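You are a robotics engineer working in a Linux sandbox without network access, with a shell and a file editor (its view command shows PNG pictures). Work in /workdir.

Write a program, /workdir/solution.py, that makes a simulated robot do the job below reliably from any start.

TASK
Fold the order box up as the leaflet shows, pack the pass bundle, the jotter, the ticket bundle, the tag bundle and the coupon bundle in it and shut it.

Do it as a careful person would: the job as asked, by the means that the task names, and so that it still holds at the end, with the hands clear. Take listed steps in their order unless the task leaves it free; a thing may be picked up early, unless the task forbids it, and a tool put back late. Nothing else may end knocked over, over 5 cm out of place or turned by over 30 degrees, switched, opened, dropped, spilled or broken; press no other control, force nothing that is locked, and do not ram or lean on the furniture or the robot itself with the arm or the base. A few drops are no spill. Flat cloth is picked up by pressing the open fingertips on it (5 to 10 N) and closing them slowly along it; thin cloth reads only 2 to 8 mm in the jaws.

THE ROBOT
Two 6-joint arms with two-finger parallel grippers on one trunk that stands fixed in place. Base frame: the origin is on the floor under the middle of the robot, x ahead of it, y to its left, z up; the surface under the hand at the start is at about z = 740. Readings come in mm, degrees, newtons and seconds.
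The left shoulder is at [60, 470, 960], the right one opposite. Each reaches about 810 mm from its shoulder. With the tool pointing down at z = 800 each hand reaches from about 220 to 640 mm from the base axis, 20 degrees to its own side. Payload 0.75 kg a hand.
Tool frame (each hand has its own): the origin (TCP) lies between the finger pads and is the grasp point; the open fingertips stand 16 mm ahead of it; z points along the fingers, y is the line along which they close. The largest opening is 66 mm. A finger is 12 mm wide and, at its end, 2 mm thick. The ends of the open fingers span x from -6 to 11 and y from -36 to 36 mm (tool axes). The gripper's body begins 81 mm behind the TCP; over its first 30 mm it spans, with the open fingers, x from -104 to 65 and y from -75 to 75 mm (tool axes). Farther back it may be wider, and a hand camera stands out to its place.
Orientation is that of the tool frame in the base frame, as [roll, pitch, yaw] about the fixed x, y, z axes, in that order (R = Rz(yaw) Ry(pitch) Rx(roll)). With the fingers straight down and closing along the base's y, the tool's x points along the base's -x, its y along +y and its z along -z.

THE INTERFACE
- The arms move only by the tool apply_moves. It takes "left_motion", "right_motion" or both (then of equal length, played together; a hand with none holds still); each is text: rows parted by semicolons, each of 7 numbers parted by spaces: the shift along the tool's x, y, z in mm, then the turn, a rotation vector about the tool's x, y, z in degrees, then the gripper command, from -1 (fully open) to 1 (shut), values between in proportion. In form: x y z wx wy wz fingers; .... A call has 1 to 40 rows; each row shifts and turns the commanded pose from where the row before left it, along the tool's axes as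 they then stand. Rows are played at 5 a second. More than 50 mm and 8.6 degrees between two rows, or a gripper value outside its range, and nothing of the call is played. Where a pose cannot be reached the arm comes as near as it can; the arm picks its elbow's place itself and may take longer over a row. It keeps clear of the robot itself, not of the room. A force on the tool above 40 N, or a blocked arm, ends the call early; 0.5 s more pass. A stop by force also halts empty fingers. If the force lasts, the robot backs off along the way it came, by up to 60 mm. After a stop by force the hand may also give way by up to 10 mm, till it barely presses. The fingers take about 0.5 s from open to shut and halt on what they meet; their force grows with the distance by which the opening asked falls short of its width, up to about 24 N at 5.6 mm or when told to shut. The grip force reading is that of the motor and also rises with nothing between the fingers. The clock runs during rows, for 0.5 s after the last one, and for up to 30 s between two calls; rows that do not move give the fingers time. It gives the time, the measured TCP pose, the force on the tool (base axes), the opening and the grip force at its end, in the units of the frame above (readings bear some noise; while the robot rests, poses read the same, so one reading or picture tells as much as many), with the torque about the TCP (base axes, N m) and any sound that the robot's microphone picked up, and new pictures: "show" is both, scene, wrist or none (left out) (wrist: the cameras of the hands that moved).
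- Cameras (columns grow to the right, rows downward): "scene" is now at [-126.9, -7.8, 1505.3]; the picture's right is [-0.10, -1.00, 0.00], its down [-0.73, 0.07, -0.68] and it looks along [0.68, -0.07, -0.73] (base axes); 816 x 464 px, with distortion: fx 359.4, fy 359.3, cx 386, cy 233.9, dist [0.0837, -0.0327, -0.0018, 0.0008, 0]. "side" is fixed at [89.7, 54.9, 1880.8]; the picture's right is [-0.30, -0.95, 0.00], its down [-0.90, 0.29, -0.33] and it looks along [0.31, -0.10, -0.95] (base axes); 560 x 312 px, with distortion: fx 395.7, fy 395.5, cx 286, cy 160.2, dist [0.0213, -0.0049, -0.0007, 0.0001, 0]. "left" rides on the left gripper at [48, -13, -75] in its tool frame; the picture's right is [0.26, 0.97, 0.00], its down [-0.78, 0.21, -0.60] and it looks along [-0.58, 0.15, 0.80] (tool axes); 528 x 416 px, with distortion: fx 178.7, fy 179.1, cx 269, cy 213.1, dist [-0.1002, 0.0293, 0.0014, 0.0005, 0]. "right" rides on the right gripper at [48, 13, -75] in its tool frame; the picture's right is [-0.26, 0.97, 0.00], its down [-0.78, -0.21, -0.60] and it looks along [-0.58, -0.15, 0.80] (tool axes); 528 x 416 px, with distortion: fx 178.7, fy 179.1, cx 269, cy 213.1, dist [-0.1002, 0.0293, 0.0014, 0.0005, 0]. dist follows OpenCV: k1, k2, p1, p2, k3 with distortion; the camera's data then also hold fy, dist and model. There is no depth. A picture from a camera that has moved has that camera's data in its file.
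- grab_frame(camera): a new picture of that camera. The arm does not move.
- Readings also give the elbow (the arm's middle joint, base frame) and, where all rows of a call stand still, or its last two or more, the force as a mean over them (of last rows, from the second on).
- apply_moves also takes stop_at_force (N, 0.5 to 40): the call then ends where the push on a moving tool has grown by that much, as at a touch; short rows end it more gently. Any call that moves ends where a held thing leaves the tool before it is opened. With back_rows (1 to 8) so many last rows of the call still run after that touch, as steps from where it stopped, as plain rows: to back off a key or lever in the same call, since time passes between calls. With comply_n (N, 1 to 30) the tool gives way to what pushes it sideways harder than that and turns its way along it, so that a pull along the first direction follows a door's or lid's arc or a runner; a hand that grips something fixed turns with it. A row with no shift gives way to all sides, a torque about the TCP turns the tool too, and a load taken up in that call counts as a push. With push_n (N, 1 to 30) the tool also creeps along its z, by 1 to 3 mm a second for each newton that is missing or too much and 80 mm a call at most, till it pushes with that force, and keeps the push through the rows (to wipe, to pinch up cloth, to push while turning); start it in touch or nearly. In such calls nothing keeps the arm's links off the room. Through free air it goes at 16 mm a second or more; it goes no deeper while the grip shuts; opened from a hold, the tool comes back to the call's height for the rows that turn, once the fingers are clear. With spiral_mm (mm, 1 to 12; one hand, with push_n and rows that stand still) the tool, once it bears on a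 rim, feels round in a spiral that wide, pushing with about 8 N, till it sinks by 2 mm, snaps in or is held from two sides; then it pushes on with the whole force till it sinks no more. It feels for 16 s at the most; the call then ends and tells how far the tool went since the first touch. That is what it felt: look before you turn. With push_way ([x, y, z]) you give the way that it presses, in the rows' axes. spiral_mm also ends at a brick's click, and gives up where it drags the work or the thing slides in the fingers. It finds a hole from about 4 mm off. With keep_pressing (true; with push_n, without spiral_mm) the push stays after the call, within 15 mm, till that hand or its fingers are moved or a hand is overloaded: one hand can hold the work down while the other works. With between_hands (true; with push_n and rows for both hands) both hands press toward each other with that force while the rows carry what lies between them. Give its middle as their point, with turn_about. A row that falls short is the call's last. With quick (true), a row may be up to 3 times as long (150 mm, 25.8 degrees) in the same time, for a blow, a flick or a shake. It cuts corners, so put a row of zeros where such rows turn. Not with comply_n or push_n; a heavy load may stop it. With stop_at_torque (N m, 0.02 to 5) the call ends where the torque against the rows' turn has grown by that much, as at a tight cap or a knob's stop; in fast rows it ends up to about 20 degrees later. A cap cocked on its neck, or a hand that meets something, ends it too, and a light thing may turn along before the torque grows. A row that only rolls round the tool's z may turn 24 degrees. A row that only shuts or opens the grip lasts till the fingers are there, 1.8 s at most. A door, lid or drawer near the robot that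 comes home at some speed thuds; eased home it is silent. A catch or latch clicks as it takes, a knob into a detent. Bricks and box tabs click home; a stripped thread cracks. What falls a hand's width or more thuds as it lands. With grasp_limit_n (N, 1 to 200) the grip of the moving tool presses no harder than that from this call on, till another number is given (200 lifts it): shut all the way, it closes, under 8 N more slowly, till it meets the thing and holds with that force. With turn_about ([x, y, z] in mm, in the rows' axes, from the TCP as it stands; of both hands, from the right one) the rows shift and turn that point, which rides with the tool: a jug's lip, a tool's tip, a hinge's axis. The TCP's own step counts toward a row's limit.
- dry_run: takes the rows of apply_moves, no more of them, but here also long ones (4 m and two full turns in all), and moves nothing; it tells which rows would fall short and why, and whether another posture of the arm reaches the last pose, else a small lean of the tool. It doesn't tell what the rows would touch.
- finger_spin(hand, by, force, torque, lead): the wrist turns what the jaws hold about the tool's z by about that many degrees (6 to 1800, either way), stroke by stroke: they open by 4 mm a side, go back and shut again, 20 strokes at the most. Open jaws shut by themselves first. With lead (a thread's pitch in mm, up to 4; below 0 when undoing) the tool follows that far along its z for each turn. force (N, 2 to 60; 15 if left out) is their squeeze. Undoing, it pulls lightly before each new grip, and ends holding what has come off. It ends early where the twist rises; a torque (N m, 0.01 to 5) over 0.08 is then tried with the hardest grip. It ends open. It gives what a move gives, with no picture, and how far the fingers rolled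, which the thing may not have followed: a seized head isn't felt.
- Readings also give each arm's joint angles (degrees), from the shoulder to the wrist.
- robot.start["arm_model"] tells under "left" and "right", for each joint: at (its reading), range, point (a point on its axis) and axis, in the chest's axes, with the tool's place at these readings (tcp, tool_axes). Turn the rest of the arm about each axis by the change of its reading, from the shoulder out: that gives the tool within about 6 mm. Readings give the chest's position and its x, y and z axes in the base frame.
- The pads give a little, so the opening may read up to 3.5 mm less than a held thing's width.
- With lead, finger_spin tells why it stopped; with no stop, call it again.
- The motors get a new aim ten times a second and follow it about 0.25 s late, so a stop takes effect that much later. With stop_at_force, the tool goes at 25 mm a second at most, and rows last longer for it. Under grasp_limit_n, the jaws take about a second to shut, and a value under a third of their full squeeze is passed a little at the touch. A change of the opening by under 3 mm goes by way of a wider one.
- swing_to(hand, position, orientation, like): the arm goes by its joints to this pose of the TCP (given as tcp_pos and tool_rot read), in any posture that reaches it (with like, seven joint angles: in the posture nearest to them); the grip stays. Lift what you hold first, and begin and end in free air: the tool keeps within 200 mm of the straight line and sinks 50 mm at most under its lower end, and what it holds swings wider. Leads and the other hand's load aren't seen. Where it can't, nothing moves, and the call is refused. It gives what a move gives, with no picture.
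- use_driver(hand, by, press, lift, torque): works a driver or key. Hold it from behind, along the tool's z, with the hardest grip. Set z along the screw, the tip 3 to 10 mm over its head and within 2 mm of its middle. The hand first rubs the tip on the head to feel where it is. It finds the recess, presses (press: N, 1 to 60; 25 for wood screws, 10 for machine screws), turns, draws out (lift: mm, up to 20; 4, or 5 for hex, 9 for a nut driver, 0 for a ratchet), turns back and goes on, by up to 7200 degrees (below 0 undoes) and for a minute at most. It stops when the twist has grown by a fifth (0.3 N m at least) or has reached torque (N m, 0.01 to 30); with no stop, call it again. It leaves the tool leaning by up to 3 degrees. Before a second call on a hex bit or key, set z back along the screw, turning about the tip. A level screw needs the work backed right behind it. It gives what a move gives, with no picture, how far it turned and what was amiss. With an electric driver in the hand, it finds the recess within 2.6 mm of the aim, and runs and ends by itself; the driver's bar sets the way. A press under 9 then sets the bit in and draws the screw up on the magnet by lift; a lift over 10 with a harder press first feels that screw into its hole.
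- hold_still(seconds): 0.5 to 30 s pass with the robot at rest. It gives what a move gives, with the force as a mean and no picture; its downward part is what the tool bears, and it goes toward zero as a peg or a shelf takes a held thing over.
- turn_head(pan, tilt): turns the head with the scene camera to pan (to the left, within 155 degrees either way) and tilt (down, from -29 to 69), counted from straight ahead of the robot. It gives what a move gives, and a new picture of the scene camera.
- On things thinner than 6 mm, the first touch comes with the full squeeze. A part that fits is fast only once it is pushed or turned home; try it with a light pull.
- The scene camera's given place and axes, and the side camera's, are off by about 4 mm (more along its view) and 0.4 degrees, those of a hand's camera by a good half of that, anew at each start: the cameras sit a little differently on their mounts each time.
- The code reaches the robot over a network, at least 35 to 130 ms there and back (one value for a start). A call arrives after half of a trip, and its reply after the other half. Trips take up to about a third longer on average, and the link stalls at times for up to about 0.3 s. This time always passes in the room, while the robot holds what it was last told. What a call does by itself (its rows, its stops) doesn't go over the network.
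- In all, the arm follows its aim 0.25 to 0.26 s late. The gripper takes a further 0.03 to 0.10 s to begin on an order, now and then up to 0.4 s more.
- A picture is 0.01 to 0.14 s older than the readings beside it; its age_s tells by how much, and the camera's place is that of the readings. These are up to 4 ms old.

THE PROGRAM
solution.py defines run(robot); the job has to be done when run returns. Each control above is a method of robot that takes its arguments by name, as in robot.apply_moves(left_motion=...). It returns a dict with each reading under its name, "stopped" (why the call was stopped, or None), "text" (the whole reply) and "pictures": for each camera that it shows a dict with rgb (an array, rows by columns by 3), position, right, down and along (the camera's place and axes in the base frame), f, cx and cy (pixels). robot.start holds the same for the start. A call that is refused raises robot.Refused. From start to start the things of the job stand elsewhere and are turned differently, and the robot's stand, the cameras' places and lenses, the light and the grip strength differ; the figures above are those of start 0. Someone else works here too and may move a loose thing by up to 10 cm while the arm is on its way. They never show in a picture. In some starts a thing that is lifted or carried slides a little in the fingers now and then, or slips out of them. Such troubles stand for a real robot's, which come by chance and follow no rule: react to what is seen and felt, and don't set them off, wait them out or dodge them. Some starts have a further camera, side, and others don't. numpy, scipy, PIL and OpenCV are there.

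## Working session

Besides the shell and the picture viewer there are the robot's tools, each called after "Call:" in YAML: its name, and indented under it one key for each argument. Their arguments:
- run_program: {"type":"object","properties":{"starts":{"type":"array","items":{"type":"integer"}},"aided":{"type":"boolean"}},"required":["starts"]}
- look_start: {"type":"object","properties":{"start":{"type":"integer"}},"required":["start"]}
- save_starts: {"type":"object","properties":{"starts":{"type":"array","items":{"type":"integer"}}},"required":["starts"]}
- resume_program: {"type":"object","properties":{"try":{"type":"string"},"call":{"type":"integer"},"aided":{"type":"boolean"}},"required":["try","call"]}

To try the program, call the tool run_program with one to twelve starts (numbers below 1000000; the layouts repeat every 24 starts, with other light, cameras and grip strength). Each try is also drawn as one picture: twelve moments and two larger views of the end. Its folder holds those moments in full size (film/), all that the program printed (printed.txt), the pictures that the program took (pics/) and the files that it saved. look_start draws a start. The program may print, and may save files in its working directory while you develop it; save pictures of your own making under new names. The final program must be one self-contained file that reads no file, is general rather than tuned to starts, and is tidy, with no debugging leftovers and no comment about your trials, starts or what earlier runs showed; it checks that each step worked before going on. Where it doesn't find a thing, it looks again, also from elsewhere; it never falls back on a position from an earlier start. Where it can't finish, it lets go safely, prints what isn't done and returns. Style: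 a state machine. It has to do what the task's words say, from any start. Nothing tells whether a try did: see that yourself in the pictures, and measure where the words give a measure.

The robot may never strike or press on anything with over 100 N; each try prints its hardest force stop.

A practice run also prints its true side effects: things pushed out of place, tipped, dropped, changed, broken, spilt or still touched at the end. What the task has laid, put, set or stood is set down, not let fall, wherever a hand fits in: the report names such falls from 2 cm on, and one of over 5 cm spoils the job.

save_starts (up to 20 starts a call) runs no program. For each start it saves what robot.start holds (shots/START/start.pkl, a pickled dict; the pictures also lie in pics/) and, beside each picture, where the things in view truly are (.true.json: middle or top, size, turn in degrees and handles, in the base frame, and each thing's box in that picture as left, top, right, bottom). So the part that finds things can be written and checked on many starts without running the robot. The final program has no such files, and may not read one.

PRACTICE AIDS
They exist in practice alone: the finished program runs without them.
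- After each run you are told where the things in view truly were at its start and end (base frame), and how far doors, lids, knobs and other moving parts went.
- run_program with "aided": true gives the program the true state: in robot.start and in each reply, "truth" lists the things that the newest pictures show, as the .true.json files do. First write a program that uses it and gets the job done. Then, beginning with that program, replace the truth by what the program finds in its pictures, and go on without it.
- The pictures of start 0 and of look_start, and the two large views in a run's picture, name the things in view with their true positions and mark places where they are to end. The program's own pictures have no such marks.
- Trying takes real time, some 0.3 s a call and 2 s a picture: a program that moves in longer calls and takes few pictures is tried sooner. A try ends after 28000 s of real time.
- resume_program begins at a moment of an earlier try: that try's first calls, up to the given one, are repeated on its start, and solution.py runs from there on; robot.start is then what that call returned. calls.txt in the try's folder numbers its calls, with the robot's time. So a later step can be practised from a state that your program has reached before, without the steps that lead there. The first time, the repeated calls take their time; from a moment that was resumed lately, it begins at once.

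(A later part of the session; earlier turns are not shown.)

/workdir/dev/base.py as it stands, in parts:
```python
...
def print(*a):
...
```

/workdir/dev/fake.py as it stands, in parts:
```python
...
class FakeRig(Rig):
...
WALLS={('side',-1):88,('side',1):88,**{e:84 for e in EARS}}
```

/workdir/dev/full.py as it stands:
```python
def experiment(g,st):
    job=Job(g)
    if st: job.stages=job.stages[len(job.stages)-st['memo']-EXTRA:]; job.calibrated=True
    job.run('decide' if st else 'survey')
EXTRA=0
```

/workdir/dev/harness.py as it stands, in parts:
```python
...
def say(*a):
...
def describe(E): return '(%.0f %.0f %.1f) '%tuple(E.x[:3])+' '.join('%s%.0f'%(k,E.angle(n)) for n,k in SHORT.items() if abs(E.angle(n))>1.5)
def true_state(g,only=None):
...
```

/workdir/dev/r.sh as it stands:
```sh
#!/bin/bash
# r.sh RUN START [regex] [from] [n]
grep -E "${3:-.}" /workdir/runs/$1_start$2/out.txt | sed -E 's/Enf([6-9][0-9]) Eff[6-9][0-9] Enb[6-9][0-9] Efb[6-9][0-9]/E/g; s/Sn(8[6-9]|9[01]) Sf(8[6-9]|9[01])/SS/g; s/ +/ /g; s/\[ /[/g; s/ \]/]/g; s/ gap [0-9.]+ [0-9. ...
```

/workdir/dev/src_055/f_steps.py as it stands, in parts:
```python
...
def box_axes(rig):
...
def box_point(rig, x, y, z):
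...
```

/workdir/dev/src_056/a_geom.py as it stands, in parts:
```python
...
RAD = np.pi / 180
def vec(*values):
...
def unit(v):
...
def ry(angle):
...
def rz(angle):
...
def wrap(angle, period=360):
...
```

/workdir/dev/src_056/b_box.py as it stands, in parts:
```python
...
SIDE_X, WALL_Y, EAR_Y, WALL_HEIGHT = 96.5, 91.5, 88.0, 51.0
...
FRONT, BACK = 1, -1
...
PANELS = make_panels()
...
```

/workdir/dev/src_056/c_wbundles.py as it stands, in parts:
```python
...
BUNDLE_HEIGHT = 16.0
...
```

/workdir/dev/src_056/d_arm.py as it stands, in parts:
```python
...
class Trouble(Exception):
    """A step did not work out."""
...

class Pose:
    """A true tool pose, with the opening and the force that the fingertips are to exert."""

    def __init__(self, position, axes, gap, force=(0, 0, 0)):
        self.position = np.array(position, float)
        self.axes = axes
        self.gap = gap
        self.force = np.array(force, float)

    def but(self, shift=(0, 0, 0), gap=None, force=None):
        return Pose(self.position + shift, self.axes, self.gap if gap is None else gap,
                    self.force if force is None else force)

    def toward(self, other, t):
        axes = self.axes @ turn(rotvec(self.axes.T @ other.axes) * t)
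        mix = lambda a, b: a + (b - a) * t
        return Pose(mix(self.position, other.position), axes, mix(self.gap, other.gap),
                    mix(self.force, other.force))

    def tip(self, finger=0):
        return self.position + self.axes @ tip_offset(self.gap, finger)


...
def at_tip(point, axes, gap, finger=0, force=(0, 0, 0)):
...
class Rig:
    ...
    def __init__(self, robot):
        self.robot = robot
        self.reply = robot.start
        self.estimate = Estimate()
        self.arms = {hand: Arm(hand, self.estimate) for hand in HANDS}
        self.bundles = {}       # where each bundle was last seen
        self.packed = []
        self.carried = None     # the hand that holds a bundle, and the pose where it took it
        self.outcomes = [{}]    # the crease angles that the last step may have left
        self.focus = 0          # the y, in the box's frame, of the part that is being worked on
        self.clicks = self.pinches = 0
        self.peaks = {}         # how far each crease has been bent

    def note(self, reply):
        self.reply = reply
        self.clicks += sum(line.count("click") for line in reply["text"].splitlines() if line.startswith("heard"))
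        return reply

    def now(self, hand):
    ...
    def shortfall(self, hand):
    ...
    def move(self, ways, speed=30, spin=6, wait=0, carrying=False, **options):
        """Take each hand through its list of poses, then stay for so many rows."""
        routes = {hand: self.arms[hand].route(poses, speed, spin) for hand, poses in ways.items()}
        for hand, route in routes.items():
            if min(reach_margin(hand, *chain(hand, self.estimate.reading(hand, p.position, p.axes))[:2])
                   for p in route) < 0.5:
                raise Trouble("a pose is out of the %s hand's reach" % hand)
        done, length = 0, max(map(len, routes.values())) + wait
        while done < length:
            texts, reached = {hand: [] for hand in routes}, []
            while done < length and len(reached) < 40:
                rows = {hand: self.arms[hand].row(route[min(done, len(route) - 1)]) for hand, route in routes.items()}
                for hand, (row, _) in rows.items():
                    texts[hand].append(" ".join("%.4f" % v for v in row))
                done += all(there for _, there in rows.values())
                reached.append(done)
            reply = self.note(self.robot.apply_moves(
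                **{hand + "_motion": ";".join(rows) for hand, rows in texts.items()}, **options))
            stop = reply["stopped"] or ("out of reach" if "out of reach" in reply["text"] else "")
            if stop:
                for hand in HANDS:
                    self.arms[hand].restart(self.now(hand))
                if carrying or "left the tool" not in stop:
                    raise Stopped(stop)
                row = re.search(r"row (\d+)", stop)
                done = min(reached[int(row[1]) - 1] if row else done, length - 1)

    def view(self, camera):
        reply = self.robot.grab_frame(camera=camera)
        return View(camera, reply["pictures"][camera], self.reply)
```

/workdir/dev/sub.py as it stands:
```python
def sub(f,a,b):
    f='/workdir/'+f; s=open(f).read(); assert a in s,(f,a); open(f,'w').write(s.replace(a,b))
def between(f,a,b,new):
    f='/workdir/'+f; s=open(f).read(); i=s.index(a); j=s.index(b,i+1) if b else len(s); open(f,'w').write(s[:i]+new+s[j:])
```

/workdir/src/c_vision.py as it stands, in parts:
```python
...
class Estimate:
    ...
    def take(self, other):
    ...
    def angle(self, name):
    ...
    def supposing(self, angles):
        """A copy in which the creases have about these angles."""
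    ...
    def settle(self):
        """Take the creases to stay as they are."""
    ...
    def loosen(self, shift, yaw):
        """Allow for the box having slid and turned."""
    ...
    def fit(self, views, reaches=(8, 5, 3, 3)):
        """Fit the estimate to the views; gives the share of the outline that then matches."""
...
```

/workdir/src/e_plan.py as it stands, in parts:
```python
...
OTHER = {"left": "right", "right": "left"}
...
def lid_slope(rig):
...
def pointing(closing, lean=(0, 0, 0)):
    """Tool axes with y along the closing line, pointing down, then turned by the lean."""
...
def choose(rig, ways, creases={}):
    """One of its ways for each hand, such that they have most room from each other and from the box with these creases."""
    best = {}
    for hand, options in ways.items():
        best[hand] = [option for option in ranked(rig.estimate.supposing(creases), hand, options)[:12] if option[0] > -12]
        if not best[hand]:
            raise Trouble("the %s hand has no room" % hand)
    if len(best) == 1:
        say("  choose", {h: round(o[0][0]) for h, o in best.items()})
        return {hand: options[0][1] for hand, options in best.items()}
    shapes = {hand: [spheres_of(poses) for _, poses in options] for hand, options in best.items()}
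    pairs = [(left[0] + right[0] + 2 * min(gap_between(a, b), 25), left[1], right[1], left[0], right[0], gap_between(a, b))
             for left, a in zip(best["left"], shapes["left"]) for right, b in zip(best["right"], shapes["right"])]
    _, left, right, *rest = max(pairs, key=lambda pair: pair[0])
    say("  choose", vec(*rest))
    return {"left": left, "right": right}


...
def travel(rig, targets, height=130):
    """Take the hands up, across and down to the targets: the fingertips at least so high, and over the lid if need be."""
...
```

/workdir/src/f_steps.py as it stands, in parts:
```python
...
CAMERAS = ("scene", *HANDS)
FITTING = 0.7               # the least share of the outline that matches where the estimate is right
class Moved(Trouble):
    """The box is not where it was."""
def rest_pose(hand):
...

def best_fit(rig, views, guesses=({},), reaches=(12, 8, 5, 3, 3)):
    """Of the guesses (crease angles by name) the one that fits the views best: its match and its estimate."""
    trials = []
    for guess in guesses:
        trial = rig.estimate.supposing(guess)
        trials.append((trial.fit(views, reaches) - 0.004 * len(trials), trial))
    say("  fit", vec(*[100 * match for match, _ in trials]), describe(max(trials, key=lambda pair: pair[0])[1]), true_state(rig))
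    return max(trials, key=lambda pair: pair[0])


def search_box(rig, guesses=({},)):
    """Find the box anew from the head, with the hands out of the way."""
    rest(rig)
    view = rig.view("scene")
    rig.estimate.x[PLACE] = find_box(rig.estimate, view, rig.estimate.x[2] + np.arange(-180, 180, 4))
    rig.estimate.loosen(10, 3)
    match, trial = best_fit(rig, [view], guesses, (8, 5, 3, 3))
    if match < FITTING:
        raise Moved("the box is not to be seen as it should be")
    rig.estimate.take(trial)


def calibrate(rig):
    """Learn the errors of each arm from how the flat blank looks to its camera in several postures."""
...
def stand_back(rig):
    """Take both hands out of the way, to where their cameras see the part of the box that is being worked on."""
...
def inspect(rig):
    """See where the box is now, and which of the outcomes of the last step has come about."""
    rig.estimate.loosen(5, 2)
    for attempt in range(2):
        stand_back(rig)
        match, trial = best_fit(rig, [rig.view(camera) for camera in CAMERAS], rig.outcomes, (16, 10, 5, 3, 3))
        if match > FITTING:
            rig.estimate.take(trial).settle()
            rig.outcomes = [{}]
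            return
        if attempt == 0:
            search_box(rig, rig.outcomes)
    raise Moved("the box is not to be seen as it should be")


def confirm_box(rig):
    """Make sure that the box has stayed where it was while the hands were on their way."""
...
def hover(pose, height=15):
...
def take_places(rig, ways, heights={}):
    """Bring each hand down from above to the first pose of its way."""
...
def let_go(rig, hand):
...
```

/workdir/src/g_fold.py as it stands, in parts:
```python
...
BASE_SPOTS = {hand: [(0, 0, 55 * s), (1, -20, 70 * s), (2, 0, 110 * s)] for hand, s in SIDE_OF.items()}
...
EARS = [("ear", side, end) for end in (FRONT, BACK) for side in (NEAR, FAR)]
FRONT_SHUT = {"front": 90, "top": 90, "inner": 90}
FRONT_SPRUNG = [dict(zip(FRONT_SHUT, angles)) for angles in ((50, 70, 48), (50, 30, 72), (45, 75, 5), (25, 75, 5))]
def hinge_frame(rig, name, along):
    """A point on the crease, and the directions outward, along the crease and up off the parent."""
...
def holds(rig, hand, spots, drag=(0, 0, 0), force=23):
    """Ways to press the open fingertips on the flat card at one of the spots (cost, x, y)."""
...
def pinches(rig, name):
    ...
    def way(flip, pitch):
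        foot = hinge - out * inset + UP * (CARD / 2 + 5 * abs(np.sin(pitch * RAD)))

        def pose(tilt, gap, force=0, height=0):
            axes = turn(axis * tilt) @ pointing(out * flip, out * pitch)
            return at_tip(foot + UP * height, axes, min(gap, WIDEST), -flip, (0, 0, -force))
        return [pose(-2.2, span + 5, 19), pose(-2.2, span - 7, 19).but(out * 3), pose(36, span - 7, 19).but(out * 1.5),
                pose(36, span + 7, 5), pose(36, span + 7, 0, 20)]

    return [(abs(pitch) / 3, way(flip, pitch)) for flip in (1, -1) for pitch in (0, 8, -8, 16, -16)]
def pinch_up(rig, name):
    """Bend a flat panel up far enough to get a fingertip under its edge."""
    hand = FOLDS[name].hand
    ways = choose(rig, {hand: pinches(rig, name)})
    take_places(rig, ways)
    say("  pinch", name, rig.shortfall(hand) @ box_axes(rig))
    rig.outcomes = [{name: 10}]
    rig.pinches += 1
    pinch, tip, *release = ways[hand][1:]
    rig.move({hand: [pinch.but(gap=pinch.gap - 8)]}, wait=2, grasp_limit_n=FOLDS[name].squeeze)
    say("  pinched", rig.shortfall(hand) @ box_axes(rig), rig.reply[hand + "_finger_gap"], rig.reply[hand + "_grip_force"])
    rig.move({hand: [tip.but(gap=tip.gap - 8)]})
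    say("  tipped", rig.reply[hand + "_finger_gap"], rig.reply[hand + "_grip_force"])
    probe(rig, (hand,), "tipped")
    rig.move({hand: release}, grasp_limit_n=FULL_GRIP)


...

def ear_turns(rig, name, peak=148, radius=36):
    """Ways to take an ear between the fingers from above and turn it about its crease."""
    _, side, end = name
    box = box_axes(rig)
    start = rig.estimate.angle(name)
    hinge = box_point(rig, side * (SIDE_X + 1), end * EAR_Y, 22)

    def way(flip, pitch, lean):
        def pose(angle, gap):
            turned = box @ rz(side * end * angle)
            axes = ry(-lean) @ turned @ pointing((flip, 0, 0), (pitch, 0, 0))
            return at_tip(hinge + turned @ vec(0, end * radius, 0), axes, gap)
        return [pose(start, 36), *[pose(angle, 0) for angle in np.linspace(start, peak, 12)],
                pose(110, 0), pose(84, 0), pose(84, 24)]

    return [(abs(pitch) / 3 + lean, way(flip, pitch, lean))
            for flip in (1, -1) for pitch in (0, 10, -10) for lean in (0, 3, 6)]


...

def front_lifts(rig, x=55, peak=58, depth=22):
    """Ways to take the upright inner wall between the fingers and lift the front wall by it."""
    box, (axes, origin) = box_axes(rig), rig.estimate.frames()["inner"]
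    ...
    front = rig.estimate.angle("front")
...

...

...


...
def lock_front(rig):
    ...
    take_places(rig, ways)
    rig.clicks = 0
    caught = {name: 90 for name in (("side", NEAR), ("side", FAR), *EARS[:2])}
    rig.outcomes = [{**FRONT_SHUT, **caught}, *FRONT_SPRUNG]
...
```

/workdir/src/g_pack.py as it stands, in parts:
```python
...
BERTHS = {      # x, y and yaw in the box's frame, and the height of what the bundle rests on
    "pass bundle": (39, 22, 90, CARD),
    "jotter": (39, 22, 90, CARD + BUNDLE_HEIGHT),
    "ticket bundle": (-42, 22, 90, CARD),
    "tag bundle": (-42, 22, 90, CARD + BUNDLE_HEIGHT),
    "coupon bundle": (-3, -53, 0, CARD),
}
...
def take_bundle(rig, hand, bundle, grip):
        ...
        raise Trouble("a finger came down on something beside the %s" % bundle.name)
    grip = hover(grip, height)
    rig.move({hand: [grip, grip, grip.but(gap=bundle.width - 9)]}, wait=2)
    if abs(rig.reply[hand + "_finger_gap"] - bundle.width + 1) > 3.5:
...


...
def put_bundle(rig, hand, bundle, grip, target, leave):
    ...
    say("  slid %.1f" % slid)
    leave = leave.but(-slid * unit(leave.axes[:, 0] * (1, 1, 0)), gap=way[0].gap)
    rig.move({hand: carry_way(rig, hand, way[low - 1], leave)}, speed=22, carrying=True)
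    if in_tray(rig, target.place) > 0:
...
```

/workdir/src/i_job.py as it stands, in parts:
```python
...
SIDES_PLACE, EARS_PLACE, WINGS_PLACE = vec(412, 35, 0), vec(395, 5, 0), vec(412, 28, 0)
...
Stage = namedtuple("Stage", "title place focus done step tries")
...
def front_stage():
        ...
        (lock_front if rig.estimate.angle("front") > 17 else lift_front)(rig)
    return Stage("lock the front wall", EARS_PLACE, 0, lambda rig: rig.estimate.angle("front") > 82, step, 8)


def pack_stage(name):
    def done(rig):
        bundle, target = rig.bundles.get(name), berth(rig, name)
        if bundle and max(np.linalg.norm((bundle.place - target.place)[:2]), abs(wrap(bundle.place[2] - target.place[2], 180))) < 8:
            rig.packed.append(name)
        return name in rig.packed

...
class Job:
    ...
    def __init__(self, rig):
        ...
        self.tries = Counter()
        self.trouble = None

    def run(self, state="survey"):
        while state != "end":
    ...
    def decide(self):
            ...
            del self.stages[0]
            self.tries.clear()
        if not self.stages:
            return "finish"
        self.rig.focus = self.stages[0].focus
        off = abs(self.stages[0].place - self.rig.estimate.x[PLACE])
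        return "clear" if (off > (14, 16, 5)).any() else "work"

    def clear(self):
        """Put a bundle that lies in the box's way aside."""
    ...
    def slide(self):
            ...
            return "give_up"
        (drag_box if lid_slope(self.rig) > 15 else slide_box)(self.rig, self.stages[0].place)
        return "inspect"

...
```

Call:
resume_program:
  try: "058_start32"
  call: 348
  aided: true

```text
start 32: the program ran to its end; ended at 728 s after 121 calls; force stops 1, the hardest at 40 N; side effects: none; picture: runs/060_start32/film.png
truly, at the start (base frame, mm): order box middle [322.0, -22.0, 741.0], turned -177.0 degrees; pass bundle middle [350.0, 387.0, 748.0], turned -53.0 degrees; order box inside top [322.0, -24.0, 743.0], turned -177.0 degrees; jotter middle [378.0, 275.0, 748.0], turned -89.0 degrees; ticket bundle middle [681.0, -368.0, 748.0], turned -26.0 degrees; tag bundle middle [304.0, -474.0, 748.0], turned 176.0 degrees; coupon bundle middle [548.0, -436.0, 748.0], turned 103.0 degrees; order box left lid wing middle [446.0, -249.0, 741.0], turned to 0.0 degrees (shut 90.0, open 0.0); order box lid flap middle [340.0, -358.0, 741.0], turned to 0.0 degrees (shut 90.0, open 0.0); order box lid middle [334.0, -251.0, 741.0], turned to 0.0 degrees (shut 90.0, open 0.0); order box front wall middle [316.0, 95.0, 741.0], turned to -0.0 degrees (shut 90.0, open 0.0); order box wall top middle [314.0, 124.0, 741.0], turned to -0.0 degrees (shut 90.0, open 0.0); order box left back ear middle [450.0, -132.0, 741.0], turned to 0.0 degrees (shut 90.0, open 0.0); order box right front ear middle [194.0, 89.0, 741.0], turned to -0.0 degrees (shut 90.0, open 0.0); order box inner wall middle [313.0, 152.0, 741.0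], turned to -0.0 degrees (shut 90.0, open 0.0); order box back wall middle [328.0, -139.0, 741.0], turned to -0.0 degrees (shut 90.0, open 0.0)
truly, at the end (base frame, mm): order box middle [386.0, 28.0, 742.0], turned 168.0 degrees; pass bundle middle [350.0, 387.0, 748.0], turned -53.0 degrees; order box inside top [385.0, 26.0, 743.0], turned 168.0 degrees; jotter middle [464.0, 319.0, 748.0], turned -21.0 degrees; ticket bundle middle [681.0, -368.0, 748.0], turned -26.0 degrees; tag bundle middle [304.0, -474.0, 748.0], turned 176.0 degrees; coupon bundle middle [548.0, -436.0, 748.0], turned 103.0 degrees; order box inner wall middle [405.0, 123.0, 794.0], turned to 50.1 degrees (shut 90.0, open 0.0); order box right side middle [291.0, 47.0, 767.0], turned to 89.2 degrees (shut 90.0, open 0.0); order box right front ear middle [338.0, 129.0, 767.0], turned to 86.6 degrees (shut 90.0, open 0.0); order box wall top middle [411.0, 148.0, 784.0], turned to 64.2 degrees (shut 90.0, open 0.0); order box right lid wing middle [249.0, -181.0, 761.0], turned to 91.3 degrees (shut 90.0, open 0.0); order box lid middle [339.0, -197.0, 741.0], turned to 0.0 degrees (shut 90.0, open 0.0); order box front wall middle [408.0, 133.0, 761.0], turned to 50.3 degrees (shut 90.0, open 0.0); order box lid flap middle [317.0, -302.0, 742.0], turned to 0.5 degrees (shut 90.0, open 0.0); order box right back ear middle [299.0, -50.0, 767.0], turned to 79.6 degrees (shut 90.0, open 0.0)
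truly, parts that move: order box left lid wing turns from 90 (shut) to 0 (open) degrees: 0 at the start, 0 to 18.5 on the way, 3.9 at the end; order box lid flap turns from 90 (shut) to 0 (open) degrees: 0 at the start, 0 to 0.6 on the way, 0.5 at the end; order box lid turns from 90 (shut) to 0 (open) degrees: 0 at the start, -0.4 to 0.1 on the way, 0 at the end; order box front wall turns from 90 (shut) to 0 (open) degrees: -0 at the start, -0.2 to 91.2 on the way, 50.3 at the end; order box wall top turns from 90 (shut) to 0 (open) degrees: -0 at the start, -0 to 126.1 on the way, 64.2 at the end; order box left back ear turns from 90 (shut) to 0 (open) degrees: 0 at the start, -27.9 to 145.6 on the way, 82.7 at the end; order box right front ear turns from 90 (shut) to 0 (open) degrees: -0 at the start, -54.8 to 135.5 on the way, 86.6 at the end; order box inner wall turns from 90 (shut) to 0 (open) degrees: -0 at the start, -2.6 to 95.2 on the way, 50.1 at the end
```

```bash
cd /workdir && dev/r.sh 060 32 "tilt|flip|Error|Trace|Stop|force" 1 60
```

```text
flip -1 pitch 0
tilt -2.2 sq 12 z 1.3 ang 0.05 tq -0.71 (51.8, 11.9) (51.1, 11.3) || (412 24 -2) T64 I50 Sn89 Wf14 Enf87 Efb83
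tilt -3.2 sq 12 z 1.1 ang 0.21 tq -0.48 (52.9, 11.0) (52.2, 11.9) || (408 24 -3) T64 I50 Sn89 Wf15 Enf87 Efb83
tilt -4.2 sq 12 z 0.1 ang -0.03 tq 0.49 (45.4, 11.6) (45.0, 10.9) || (405 24 -4) T64 I50 Sn89 Wf14 Enf87 Efb83
tilt -5.2 sq 12 z -0.7 ang 0.04 tq 0.67 (39.2, 5.6) (38.9, 4.7) || (403 25 -6) T64 I50 Sn89 Wf13 Enf87 Efb83
tilt -1.2 sq 12 z 1.1 ang -0.07 tq -0.56 (51.5, 11.3) (36.0, 0.0) || (399 27 -7) T64 I50 Sn89 Wf2 Enf87 Efb83
tilt -2.2 sq 7.5 z 1.2 ang -0.26 tq -0.65 (53.3, 5.9) (52.6, 6.0) || (397 27 -7) T64 I50 Sn89 Wf17 Enf87 Efb83
tilt -3.2 sq 7.5 z 0.8 ang 0.01 tq 0.37 (51.8, 5.8) (51.1, 6.2) || (396 27 -8) T64 I50 Sn89 Wf17 Enf87 Efb83
tilt -4.2 sq 7.5 z -0.2 ang 0.08 tq 0.58 (49.3, 4.4) (46.1, 5.8) || (394 27 -9) T64 I50 Sn89 Wf16 Enf87 Efb83
tilt -2.2 sq 12 z 1.1 ang -0.15 tq -0.61 (51.1, 10.7) (50.4, 11.9) || (392 27 -9) T64 I50 Sn89 Wf17 Enf87 Efb83
tilt -3.2 sq 12 z 0.9 ang 0.02 tq 0.42 (50.8, 12.2) (50.0, 11.0) || (390 27 -10) T64 I50 Sn89 Wf18 Enf87 Efb83
tilt -4.2 sq 12 z -0.1 ang 0.01 tq 0.58 (43.2, 11.0) (42.8, 11.2) || (388 26 -11) T64 I50 Sn89 Wf17 Enf87 Efb83
```

```bash
cd /workdir && cp -r src dev/src_059 && cat > dev/u.py <<'E'
exec(open('/workdir/dev/sub.py').read())
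# 1. hypotheses
between('src/f_steps.py','def best_fit','def search_box','''def best_fit(rig, views, guesses=({},), reaches=(12, 8, 5, 3, 3)):
    """Of the guesses (crease angles by name, the likeliest first) the one that fits the views best, with its match."""
    trials = [rig.estimate.supposing(guess) for guess in guesses]
    matches = [trial.fit(views, reaches) for trial in trials]
    best = np.argmax([trial.hits - 2 * trial.misses - 6 * rank for rank, trial in enumerate(trials)])
    say("  fit", vec(*matches) * 100, [int(t.hits - 2 * t.misses) for t in trials], describe(trials[best]), true_state(rig))
    return matches[best], trials[best]


''')
sub('src/f_steps.py','''    rig.estimate.loosen(5, 2)
    for attempt in range(2):
        stand_back(rig)
        match, trial = best_fit(rig, [rig.view(camera) for camera in CAMERAS], rig.outcomes, (16, 10, 5, 3, 3))
        if match > FITTING:
            rig.estimate.take(trial).settle()
            rig.outcomes = [{}]
            return
        if attempt == 0:
            search_box(rig, rig.outcomes)
''','''    rig.estimate.loosen(5, 2)
    guesses = rig.outcomes + [{name: rig.estimate.angle(name) for outcome in rig.outcomes for name in outcome}]
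    for attempt in range(2):
        stand_back(rig)
        match, trial = best_fit(rig, [rig.view(camera) for camera in CAMERAS], guesses, (16, 10, 5, 3, 3))
        if match > FITTING:
            rig.estimate.take(trial).settle()
            rig.outcomes = []
            return
        if attempt == 0:
            search_box(rig, guesses)
''')
sub('src/d_arm.py','self.outcomes = [{}]    #','self.outcomes = []      #')
# 3. calibrate
sub('src/f_steps.py','''            if match < FITTING:
                raise Moved("the %s hand does not see the blank where it should be" % hand)
            rig.estimate.take(trial)
            fitted += 1
        travel(rig, {hand: rest_pose(hand)})
''','''            if match > FITTING:
                rig.estimate.take(trial)
                fitted += 1
        travel(rig, {hand: rest_pose(hand)})
        confirm_box(rig)
        if fitted < 3:
            raise Moved("the %s hand does not see the blank where it should be" % hand)
''')
# 4. clicks
sub('src/d_arm.py','''    def note(self, reply):
        self.reply = reply
        self.clicks += sum(line.count("click") for line in reply["text"].splitlines() if line.startswith("heard"))
        return reply
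''','''    def listen(self, reply):
        self.clicks += sum(line.count("click") for line in reply["text"].splitlines() if line.startswith("heard"))
        return reply

    def note(self, reply):
        self.reply = self.listen(reply)
        return reply
''')
sub('src/d_arm.py','reply = self.robot.grab_frame(camera=camera)','reply = self.listen(self.robot.grab_frame(camera=camera))')
sub('src/g_fold.py','''    rig.clicks = 0
''','''    if rig.estimate.angle("front") < UPRIGHT:
        rig.clicks = 0
''')
sub('src/g_fold.py','''FRONT_SHUT = {''','''UPRIGHT = 82
FRONT_SHUT = {''')
sub('src/i_job.py','''    return Stage("lock the front wall", EARS_PLACE, 0, lambda rig: rig.estimate.angle("front") > 82, step, 8)''','''    return Stage("lock the front wall", EARS_PLACE, 0,
                 lambda rig: rig.estimate.angle("front") > UPRIGHT and rig.clicks >= 2, step, 8)''')
# 5. pinch
sub('src/g_fold.py','''        return [pose(-2.2, span + 5, 19), pose(-2.2, span - 7, 19).but(out * 3), pose(36, span - 7, 19).but(out * 1.5),
                pose(36, span + 7, 5), pose(36, span + 7, 0, 20)]
''','''        level = -2.6 / span / RAD
        return [pose(level, span + 5, 19), pose(level, span - 7, 19).but(out * 3),
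                pose(level - 1, span + 5, 19), pose(level - 1, span - 7, 19).but(out * 3),
                pose(36, span - 7, 19).but(out * 1.5), pose(36, span + 7, 5), pose(36, span + 7, 0, 20)]
''')
sub('src/g_fold.py','''    say("  pinch", name, rig.shortfall(hand) @ box_axes(rig))
    rig.outcomes = [{name: 10}]
    rig.pinches += 1
    pinch, tip, *release = ways[hand][1:]
''','''    say("  pinch", name, rig.shortfall(hand) @ box_axes(rig), "tq %.2f" % (rig.reply[hand + "_torque"] @ hinge_frame(rig, name, 0)[2]))
    _, pinch, lower, lower_pinch, tip, *release = ways[hand]
    outer_tip_floats = rig.reply[hand + "_torque"] @ hinge_frame(rig, name, 0)[2] < -0.2
    if outer_tip_floats:
        rig.move({hand: [lower]})
        pinch = lower_pinch
    rig.outcomes = [{name: 10}]
    rig.pinches += 1
''')
# 2. ears
between('src/g_fold.py','def ear_turns','def front_lifts','''def ear_turns(rig, name, radius=36):
    """Ways to take an ear between the fingers from above and turn it about its crease."""
    _, side, end = name
    box = box_axes(rig)
    start = max(rig.estimate.angle(name), -20)
    hinge = box_point(rig, side * (SIDE_X + 1), end * EAR_Y, 22)

    def way(flip, pitch, lean, peak):
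        def pose(angle, gap):
            turned = box @ rz(side * end * angle)
            axes = ry(-lean) @ turned @ pointing((flip, 0, 0), (pitch, 0, 0))
            return at_tip(hinge + turned @ vec(0, end * radius, 0), axes, gap)
        first = pose(start, 44)
        return [first, hover(first, 45), *[pose(angle, 0) for angle in np.linspace(start, peak, 25)],
                pose(110, 0), pose(84, 0), pose(84, 24)]

    return [(abs(pitch) / 3 + lean + (148 - peak), way(flip, pitch, lean, peak))
            for flip in (1, -1) for pitch in (0, 10, -10) for lean in (0, 3, 6) for peak in (148, 142)]


def turn_ear(rig, name):
    """Turn an ear in beyond its angle and hold it there till the crease has set."""
    def expect(*angles):
        rig.outcomes = [{name: angle, side: rig.estimate.angle(side)} for angle in angles]

    def check_grip():
        say("  ear", name, rig.reply[hand + "_finger_gap"])
        if rig.reply[hand + "_finger_gap"] < 0.8:
            raise Trouble("the fingers do not hold the ear")

    hand, side = "left" if name[2] == FRONT else "right", PANELS[name].parent
    holder = OTHER[hand]
    ways = choose(rig, {hand: ear_turns(rig, name), holder: holds(rig, holder, BASE_SPOTS[holder])})
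    _, _, grip, *turning, back, upright, release = ways[hand]
    take_places(rig, ways, {hand: 45})
    expect(-10)
    rig.move({hand: [grip]}, wait=2)
    check_grip()
    expect(10, 40)
    rig.move({hand: turning}, spin=8, wait=25)
    check_grip()
    expect(83)
    rig.move({hand: [back, upright]}, spin=7)
    rig.move({hand: [release, hover(release, 45)]}, speed=15)
    let_go(rig, holder)


''')
# 6. packing
sub('src/g_pack.py','(39, 22, 90','(39, 21, 90'); sub('src/g_pack.py','(-42, 22, 90','(-42, 21, 90'); sub('src/g_pack.py','(-3, -53, 0','(-3, -56, 0')
sub('src/g_pack.py','''    grip = hover(grip, height)
''','''    grip = hover(grip, height if bundle.floor < BUNDLE_HEIGHT else 4)
''')
sub('src/g_pack.py','''    leave = leave.but(-slid * unit(leave.axes[:, 0] * (1, 1, 0)), gap=way[0].gap)
''','''    leave = leave.but(-slid * (abs(slid) > 7) * unit(leave.axes[:, 0] * (1, 1, 0)), gap=way[0].gap)
''')
sub('src/i_job.py','''        if bundle and max(np.linalg.norm((bundle.place - target.place)[:2]), abs(wrap(bundle.place[2] - target.place[2], 180))) < 8:
            rig.packed.append(name)
''','''        off = bundle.place - target.place if bundle else vec(99, 99, 0)
        if np.linalg.norm(off[:2]) < 11 and abs(wrap(off[2], 180)) < 9:
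            rig.packed.append(name)
''')
E
python3 dev/u.py; grep -n "outcomes" src/*.py | grep -v "rig.outcomes = \[" ; cat dev/t16.py
```

```text
src/d_arm.py:123:        self.outcomes = []      # the crease angles that the last step may have left
src/f_steps.py:65:    lids = np.vstack([lid_spheres(rig.estimate.supposing(outcome)) for outcome in [{}, *rig.outcomes]])
src/f_steps.py:79:    """See where the box is now, and which of the outcomes of the last step has come about."""
src/f_steps.py:81:    guesses = rig.outcomes + [{name: rig.estimate.angle(name) for outcome in rig.outcomes for name in outcome}]
src/g_fold.py:127:        rig.outcomes.append({"top": 4, "inner": fold.aim})
exec(open('/workdir/dev/fake.py').read())
import time
quiet=lambda *a:None
UPW={**WALLS,**FRONT_SHUT,('wing',-1):92,('wing',1):92,'flap':55}
for d in ((0,0,0),(14,-16,5),(-14,16,-5),(14,16,-5),(-14,-16,5)):
  for fn,a in ((lift_lid,{}),(push_back_up,dict(back=17,lid=10)),(shut_lid,dict(back=47,lid=18)),(shut_lid,dict(back=47,lid=0)),(shut_lid,dict(back=83,lid=60))):
    g=FakeRig(PACKING_PLACE+d,{**UPW,**a}); say=quiet; stand_back(g); g.near=999; print(d,fn.__name__,a); say=print if d==(0,0,0) else quiet
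    t=time.time(); fn(g); g.estimate=g.estimate.supposing(g.outcomes[0]); stand_back(g); print('  worst %.0f near %.0f cpu %.1f'%(g.worst,g.near,time.time()-t))
```

```bash
cd /workdir && python3 - <<'E'
exec(open('/workdir/dev/sub.py').read())
sub('src/g_fold.py','np.linspace(start, peak, 25)','np.linspace(start, peak, 20)')
sub('src/g_fold.py','rig.move({hand: turning}, spin=8, wait=25)','rig.move({hand: turning}, spin=7, wait=25)')
E
cat > dev/t21.py <<'E'
exec(open('/workdir/dev/fake.py').read())
import time
quiet=lambda *a:None
for d in ((0,0,0),(14,-16,5),(-14,16,-5),(14,16,-5),(-14,-16,5),(14,16,5),(-14,-16,-5)):
  for k,e in enumerate(EARS):
   for a in (-35,0):
    g=FakeRig(EARS_PLACE+d,{**WALLS,**{x:a for x in EARS[k:]}}); say=quiet; stand_back(g); g.near=999
    t=time.time()
    try: turn_ear(g,e); print('%.0f/%.0f'%(g.worst,g.near),end=' ')
    except Trouble as t: print(d,e,a,t)
  print(d)
E
python3 dev/t21.py
```

```text
8/27 17/27 11/32 11/32 5/41 20/41 11/25 11/25 (0, 0, 0)
9/27 18/33 9/32 9/32 11/32 11/32 8/32 9/32 (14, -16, 5)
11/47 17/26 11/35 12/35 9/32 15/34 10/33 10/33 (-14, 16, -5)
18/24 19/24 10/30 11/30 10/28 18/35 5/25 5/40 (14, 16, -5)
9/29 15/31 10/35 10/35 10/36 19/36 9/36 10/36 (-14, -16, 5)
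11/30 21/31 11/35 11/35 11/39 19/39 (14, 16, 5) ('ear', 1, -1) -35 the right hand has no room
(14, 16, 5) ('ear', 1, -1) 0 the right hand has no room
(14, 16, 5)
13/24 14/24 10/30 10/30 7/31 17/33 16/28 16/28 (-14, -16, -5)
```

```bash
cd /workdir && python3 - <<'E'
exec(open('/workdir/dev/sub.py').read())
sub('src/d_arm.py','''class Pose:
''','''class Cramped(Trouble):
    """A hand cannot get to where it is needed."""


class Pose:
''')
sub('src/d_arm.py','raise Trouble("a pose is out of','raise Cramped("a pose is out of')
sub('src/e_plan.py','raise Trouble("the %s hand has no room"','raise Cramped("the %s hand has no room"')
sub('src/i_job.py','''        return "clear" if (off > (14, 16, 5)).any() else "work"
''','''        allowed = (5, 5, 2) if isinstance(self.trouble, Cramped) else (14, 16, 5)
        return "clear" if (off > allowed).any() else "work"
''')
sub('src/i_job.py','''        (drag_box if lid_slope(self.rig) > 15 else slide_box)(self.rig, self.stages[0].place)
''','''        self.trouble = None
        (drag_box if lid_slope(self.rig) > 15 else slide_box)(self.rig, self.stages[0].place)
''')
sub('src/i_job.py','''            self.tries.clear()
''','''            self.tries.clear()
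            self.trouble = None
''')
E
python3 dev/b.py full.py
```

```text
(no output)
```

Call:
run_program:
  starts: [24,25,26,27,28,29,30,31,32,34]
  aided: true

```text
start 24: the program ran to its end; ended at 592 s after 372 calls; force stops 1, the hardest at 40 N; side effects: none; picture: runs/061_start24/film.png
truly, at the start (base frame, mm): order box middle [429.0, -9.0, 741.0], turned -164.0 degrees; pass bundle middle [344.0, 384.0, 748.0], turned 69.0 degrees; order box inside top [430.0, -11.0, 743.0], turned -164.0 degrees; jotter middle [547.0, 389.0, 748.0], turned 61.0 degrees; ticket bundle middle [256.0, -279.0, 748.0], turned 95.0 degrees; tag bundle middle [353.0, -396.0, 748.0], turned -115.0 degrees; coupon bundle middle [571.0, -435.0, 748.0], turned -55.0 degrees; order box right back ear middle [344.0, -155.0, 741.0], turned to 0.0 degrees (shut 90.0, open 0.0); order box right lid wing middle [386.0, -264.0, 741.0], turned to 0.0 degrees (shut 90.0, open 0.0); order box back wall middle [462.0, -122.0, 741.0], turned to -0.0 degrees (shut 90.0, open 0.0); order box wall top middle [389.0, 131.0, 741.0], turned to -0.0 degrees (shut 90.0, open 0.0); order box lid middle [493.0, -230.0, 741.0], turned to 0.0 degrees (shut 90.0, open 0.0); order box front wall middle [397.0, 103.0, 741.0], turned to -0.0 degrees (shut 90.0, open 0.0); order box right front ear middle [279.0, 70.0, 741.0], turned to -0.0 degrees (shut 90.0, open 0.0); order box inner wall middle [381.0, 158.0, 741.0], turned to -0.0 degrees (shut 90.0, open 0.0); order box right side middle [312.0, -43.0, 741.0], turned to 0.0 degrees (shut 90.0, open 0.0)
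truly, at the end (base frame, mm): order box middle [387.0, 3.0, 741.0], turned -180.0 degrees; pass bundle middle [344.0, 384.0, 748.0], turned 69.0 degrees; order box inside top [387.0, 1.0, 743.0], turned -180.0 degrees; jotter middle [547.0, 389.0, 748.0], turned 61.0 degrees; ticket bundle middle [322.0, -492.0, 748.0], turned -5.0 degrees; tag bundle middle [439.0, -452.0, 748.0], turned -178.0 degrees; coupon bundle middle [571.0, -435.0, 748.0], turned -55.0 degrees; order box lid flap middle [388.0, -334.0, 742.0], turned to 0.4 degrees (shut 90.0, open 0.0); order box right lid wing middle [276.0, -231.0, 742.0], turned to 0.4 degrees (shut 90.0, open 0.0); order box lid middle [388.0, -227.0, 741.0], turned to 0.0 degrees (shut 90.0, open 0.0); order box inner wall middle [387.0, 121.0, 804.0], turned to 73.3 degrees (shut 90.0, open 0.0); order box wall top middle [387.0, 133.0, 780.0], turned to 4.9 degrees (shut 90.0, open 0.0); order box left lid wing middle [500.0, -230.0, 742.0], turned to 1.4 degrees (shut 90.0, open 0.0); order box front wall middle [387.0, 112.0, 760.0], turned to 44.7 degrees (shut 90.0, open 0.0); order box right front ear middle [320.0, 91.0, 766.0], turned to 88.2 degrees (shut 90.0, open 0.0); order box right back ear middle [320.0, -91.0, 766.0], turned to 79.9 degrees (shut 90.0, open 0.0)
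truly, parts that move: order box right back ear turns from 90 (shut) to 0 (open) degrees: 0 at the start, -67 to 137.9 on the way, 79.9 at the end; order box right lid wing turns from 90 (shut) to 0 (open) degrees: 0 at the start, 0 to 0.5 on the way, 0.4 at the end; order box back wall turns from 90 (shut) to 0 (open) degrees: -0 at the start, -0.2 to 2.4 on the way, -0 at the end; order box wall top turns from 90 (shut) to 0 (open) degrees: -0 at the start, -0 to 17.6 on the way, 4.9 at the end; order box lid turns from 90 (shut) to 0 (open) degrees: 0 at the start, -0.3 to 0.1 on the way, 0 at the end; order box front wall turns from 90 (shut) to 0 (open) degrees: -0 at the start, -0.2 to 81.1 on the way, 44.7 at the end; order box right front ear turns from 90 (shut) to 0 (open) degrees: -0 at the start, -65 to 147.5 on the way, 88.2 at the end; order box inner wall turns from 90 (shut) to 0 (open) degrees: -0 at the start, -0.1 to 125.1 on the way, 73.3 at the end
Not done: lock the front wall; crease the near wing; crease the far wing; crease the lid's flap; raise the back wall; pack the pass bundle; pack the jotter; pack the ticket bundle; pack the tag bundle; pack the coupon bundle; shut the lid | last trouble: the left hand has no room

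start 25: the program ran to its end; ended at 444 s after 240 calls; force stops 0; side effects: none; picture: runs/061_start25/film.png
truly, at the start (base frame, mm): order box middle [375.0, 85.0, 741.0], turned -171.0 degrees; pass bundle middle [401.0, 463.0, 748.0], turned 96.0 degrees; order box inside top [375.0, 83.0, 743.0], turned -171.0 degrees; jotter middle [558.0, 455.0, 748.0], turned -122.0 degrees; ticket bundle middle [535.0, -418.0, 748.0], turned 163.0 degrees; tag bundle middle [618.0, -243.0, 748.0], turned -178.0 degrees; coupon bundle middle [412.0, -341.0, 748.0], turned -166.0 degrees; order box right lid wing middle [301.0, -163.0, 741.0], turned to 0.0 degrees (shut 90.0, open 0.0); order box right back ear middle [273.0, -50.0, 741.0], turned to 0.0 degrees (shut 90.0, open 0.0); order box back wall middle [393.0, -31.0, 741.0], turned to -0.0 degrees (shut 90.0, open 0.0); order box lid middle [411.0, -142.0, 741.0], turned to 0.0 degrees (shut 90.0, open 0.0); order box front wall middle [356.0, 201.0, 741.0], turned to -0.0 degrees (shut 90.0, open 0.0); order box right front ear middle [235.0, 181.0, 741.0], turned to -0.0 degrees (shut 90.0, open 0.0); order box wall top middle [351.0, 229.0, 741.0], turned to -0.0 degrees (shut 90.0, open 0.0); order box inner wall middle [347.0, 257.0, 741.0], turned to -0.0 degrees (shut 90.0, open 0.0); order box right side middle [254.0, 65.0, 741.0], turned to 0.0 degrees (shut 90.0, open 0.0)
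truly, at the end (base frame, mm): order box middle [390.0, 2.0, 742.0], turned -179.0 degrees; pass bundle middle [401.0, 463.0, 748.0], turned 96.0 degrees; order box inside top [390.0, 1.0, 743.0], turned -179.0 degrees; jotter middle [558.0, 455.0, 748.0], turned -122.0 degrees; ticket bundle middle [535.0, -418.0, 748.0], turned 163.0 degrees; tag bundle middle [502.0, -492.0, 748.0], turned -2.0 degrees; coupon bundle middle [403.0, -433.0, 748.0], turned -174.0 degrees; order box lid flap middle [393.0, -334.0, 742.0], turned to 0.4 degrees (shut 90.0, open 0.0); order box right lid wing middle [280.0, -231.0, 742.0], turned to 0.4 degrees (shut 90.0, open 0.0); order box lid middle [392.0, -227.0, 741.0], turned to 0.0 degrees (shut 90.0, open 0.0); order box inner wall middle [388.0, 177.0, 742.0], turned to 0.1 degrees (shut 90.0, open 0.0); order box left lid wing middle [504.0, -229.0, 742.0], turned to 0.4 degrees (shut 90.0, open 0.0); order box wall top middle [388.0, 149.0, 742.0], turned to 0.7 degrees (shut 90.0, open 0.0); order box right front ear middle [321.0, 93.0, 768.0], turned to 83.7 degrees (shut 90.0, open 0.0); order box front wall middle [389.0, 120.0, 742.0], turned to -0.0 degrees (shut 90.0, open 0.0); order box right back ear middle [321.0, -91.0, 768.0], turned to 81.9 degrees (shut 90.0, open 0.0)
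truly, parts that move: order box right lid wing turns from 90 (shut) to 0 (open) degrees: 0 at the start, 0 to 0.5 on the way, 0.4 at the end; order box right back ear turns from 90 (shut) to 0 (open) degrees: 0 at the start, -40.2 to 140.6 on the way, 81.9 at the end; order box back wall turns from 90 (shut) to 0 (open) degrees: -0 at the start, -0.1 to 0.2 on the way, -0 at the end; order box lid turns from 90 (shut) to 0 (open) degrees: 0 at the start, -0.1 to 0.1 on the way, 0 at the end; order box front wall turns from 90 (shut) to 0 (open) degrees: -0 at the start, -0.1 to 0.5 on the way, -0 at the end; order box right front ear turns from 90 (shut) to 0 (open) degrees: -0 at the start, -39.8 to 146 on the way, 83.7 at the end; order box wall top turns from 90 (shut) to 0 (open) degrees: -0 at the start, -0 to 0.7 on the way, 0.7 at the end; order box inner wall turns from 90 (shut) to 0 (open) degrees: -0 at the start, -0 to 0.1 on the way, 0.1 at the end
Not done: turn in ear 3; turn in ear 4; crease the front wall's top; lock the front wall; crease the near wing; crease the far wing; crease the lid's flap; raise the back wall; pack the pass bundle; pack the jotter; pack the ticket bundle; pack the tag bundle; pack the coupon bundle; shut the lid | last trouble: the fingers do not hold the ear

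start 26: the program ran to its end; ended at 868 s after 459 calls; force stops 0; side effects: none; picture: runs/061_start26/film.png
truly, at the start (base frame, mm): order box middle [411.0, 80.0, 741.0], turned -172.0 degrees; pass bundle middle [373.0, 376.0, 748.0], turned -28.0 degrees; order box inside top [411.0, 78.0, 743.0], turned -172.0 degrees; jotter middle [561.0, 384.0, 748.0], turned 42.0 degrees; ticket bundle middle [626.0, -300.0, 748.0], turned -62.0 degrees; tag bundle middle [332.0, -444.0, 748.0], turned 96.0 degrees; coupon bundle middle [509.0, -386.0, 748.0], turned -136.0 degrees; order box right lid wing middle [332.0, -166.0, 741.0], turned to 0.0 degrees (shut 90.0, open 0.0); order box lid middle [442.0, -147.0, 741.0], turned to 0.0 degrees (shut 90.0, open 0.0); order box lid flap middle [457.0, -254.0, 741.0], turned to 0.0 degrees (shut 90.0, open 0.0); order box right back ear middle [306.0, -52.0, 741.0], turned to 0.0 degrees (shut 90.0, open 0.0); order box back wall middle [427.0, -36.0, 741.0], turned to -0.0 degrees (shut 90.0, open 0.0); order box left lid wing middle [553.0, -135.0, 741.0], turned to 0.0 degrees (shut 90.0, open 0.0); order box right side middle [289.0, 63.0, 741.0], turned to 0.0 degrees (shut 90.0, open 0.0); order box right front ear middle [274.0, 180.0, 741.0], turned to -0.0 degrees (shut 90.0, open 0.0); order box front wall middle [394.0, 196.0, 741.0], turned to -0.0 degrees (shut 90.0, open 0.0)
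truly, at the end (base frame, mm): order box middle [412.0, 14.0, 741.0], turned -173.0 degrees; pass bundle middle [450.0, 37.0, 751.0], turned -83.0 degrees; order box inside top [412.0, 12.0, 743.0], turned -173.0 degrees; jotter middle [449.0, 41.0, 767.0], turned -79.0 degrees; ticket bundle middle [367.0, 30.0, 751.0], turned -83.0 degrees; tag bundle middle [366.0, 28.0, 767.0], turned 97.0 degrees; coupon bundle middle [417.0, -41.0, 751.0], turned -173.0 degrees; order box wall top middle [401.0, 102.0, 793.0], turned to 85.8 degrees (shut 90.0, open 0.0); order box front wall middle [400.0, 105.0, 767.0], turned to 89.4 degrees (shut 90.0, open 0.0); order box right front ear middle [334.0, 93.0, 767.0], turned to 89.6 degrees (shut 90.0, open 0.0); order box inner wall middle [401.0, 98.0, 768.0], turned to 93.4 degrees (shut 90.0, open 0.0); order box lid flap middle [402.0, 93.0, 769.0], turned to 86.6 degrees (shut 90.0, open 0.0); order box right back ear middle [356.0, -83.0, 767.0], turned to 89.6 degrees (shut 90.0, open 0.0); order box left front ear middle [468.0, 110.0, 767.0], turned to 89.6 degrees (shut 90.0, open 0.0); order box back wall middle [424.0, -78.0, 767.0], turned to 87.6 degrees (shut 90.0, open 0.0)
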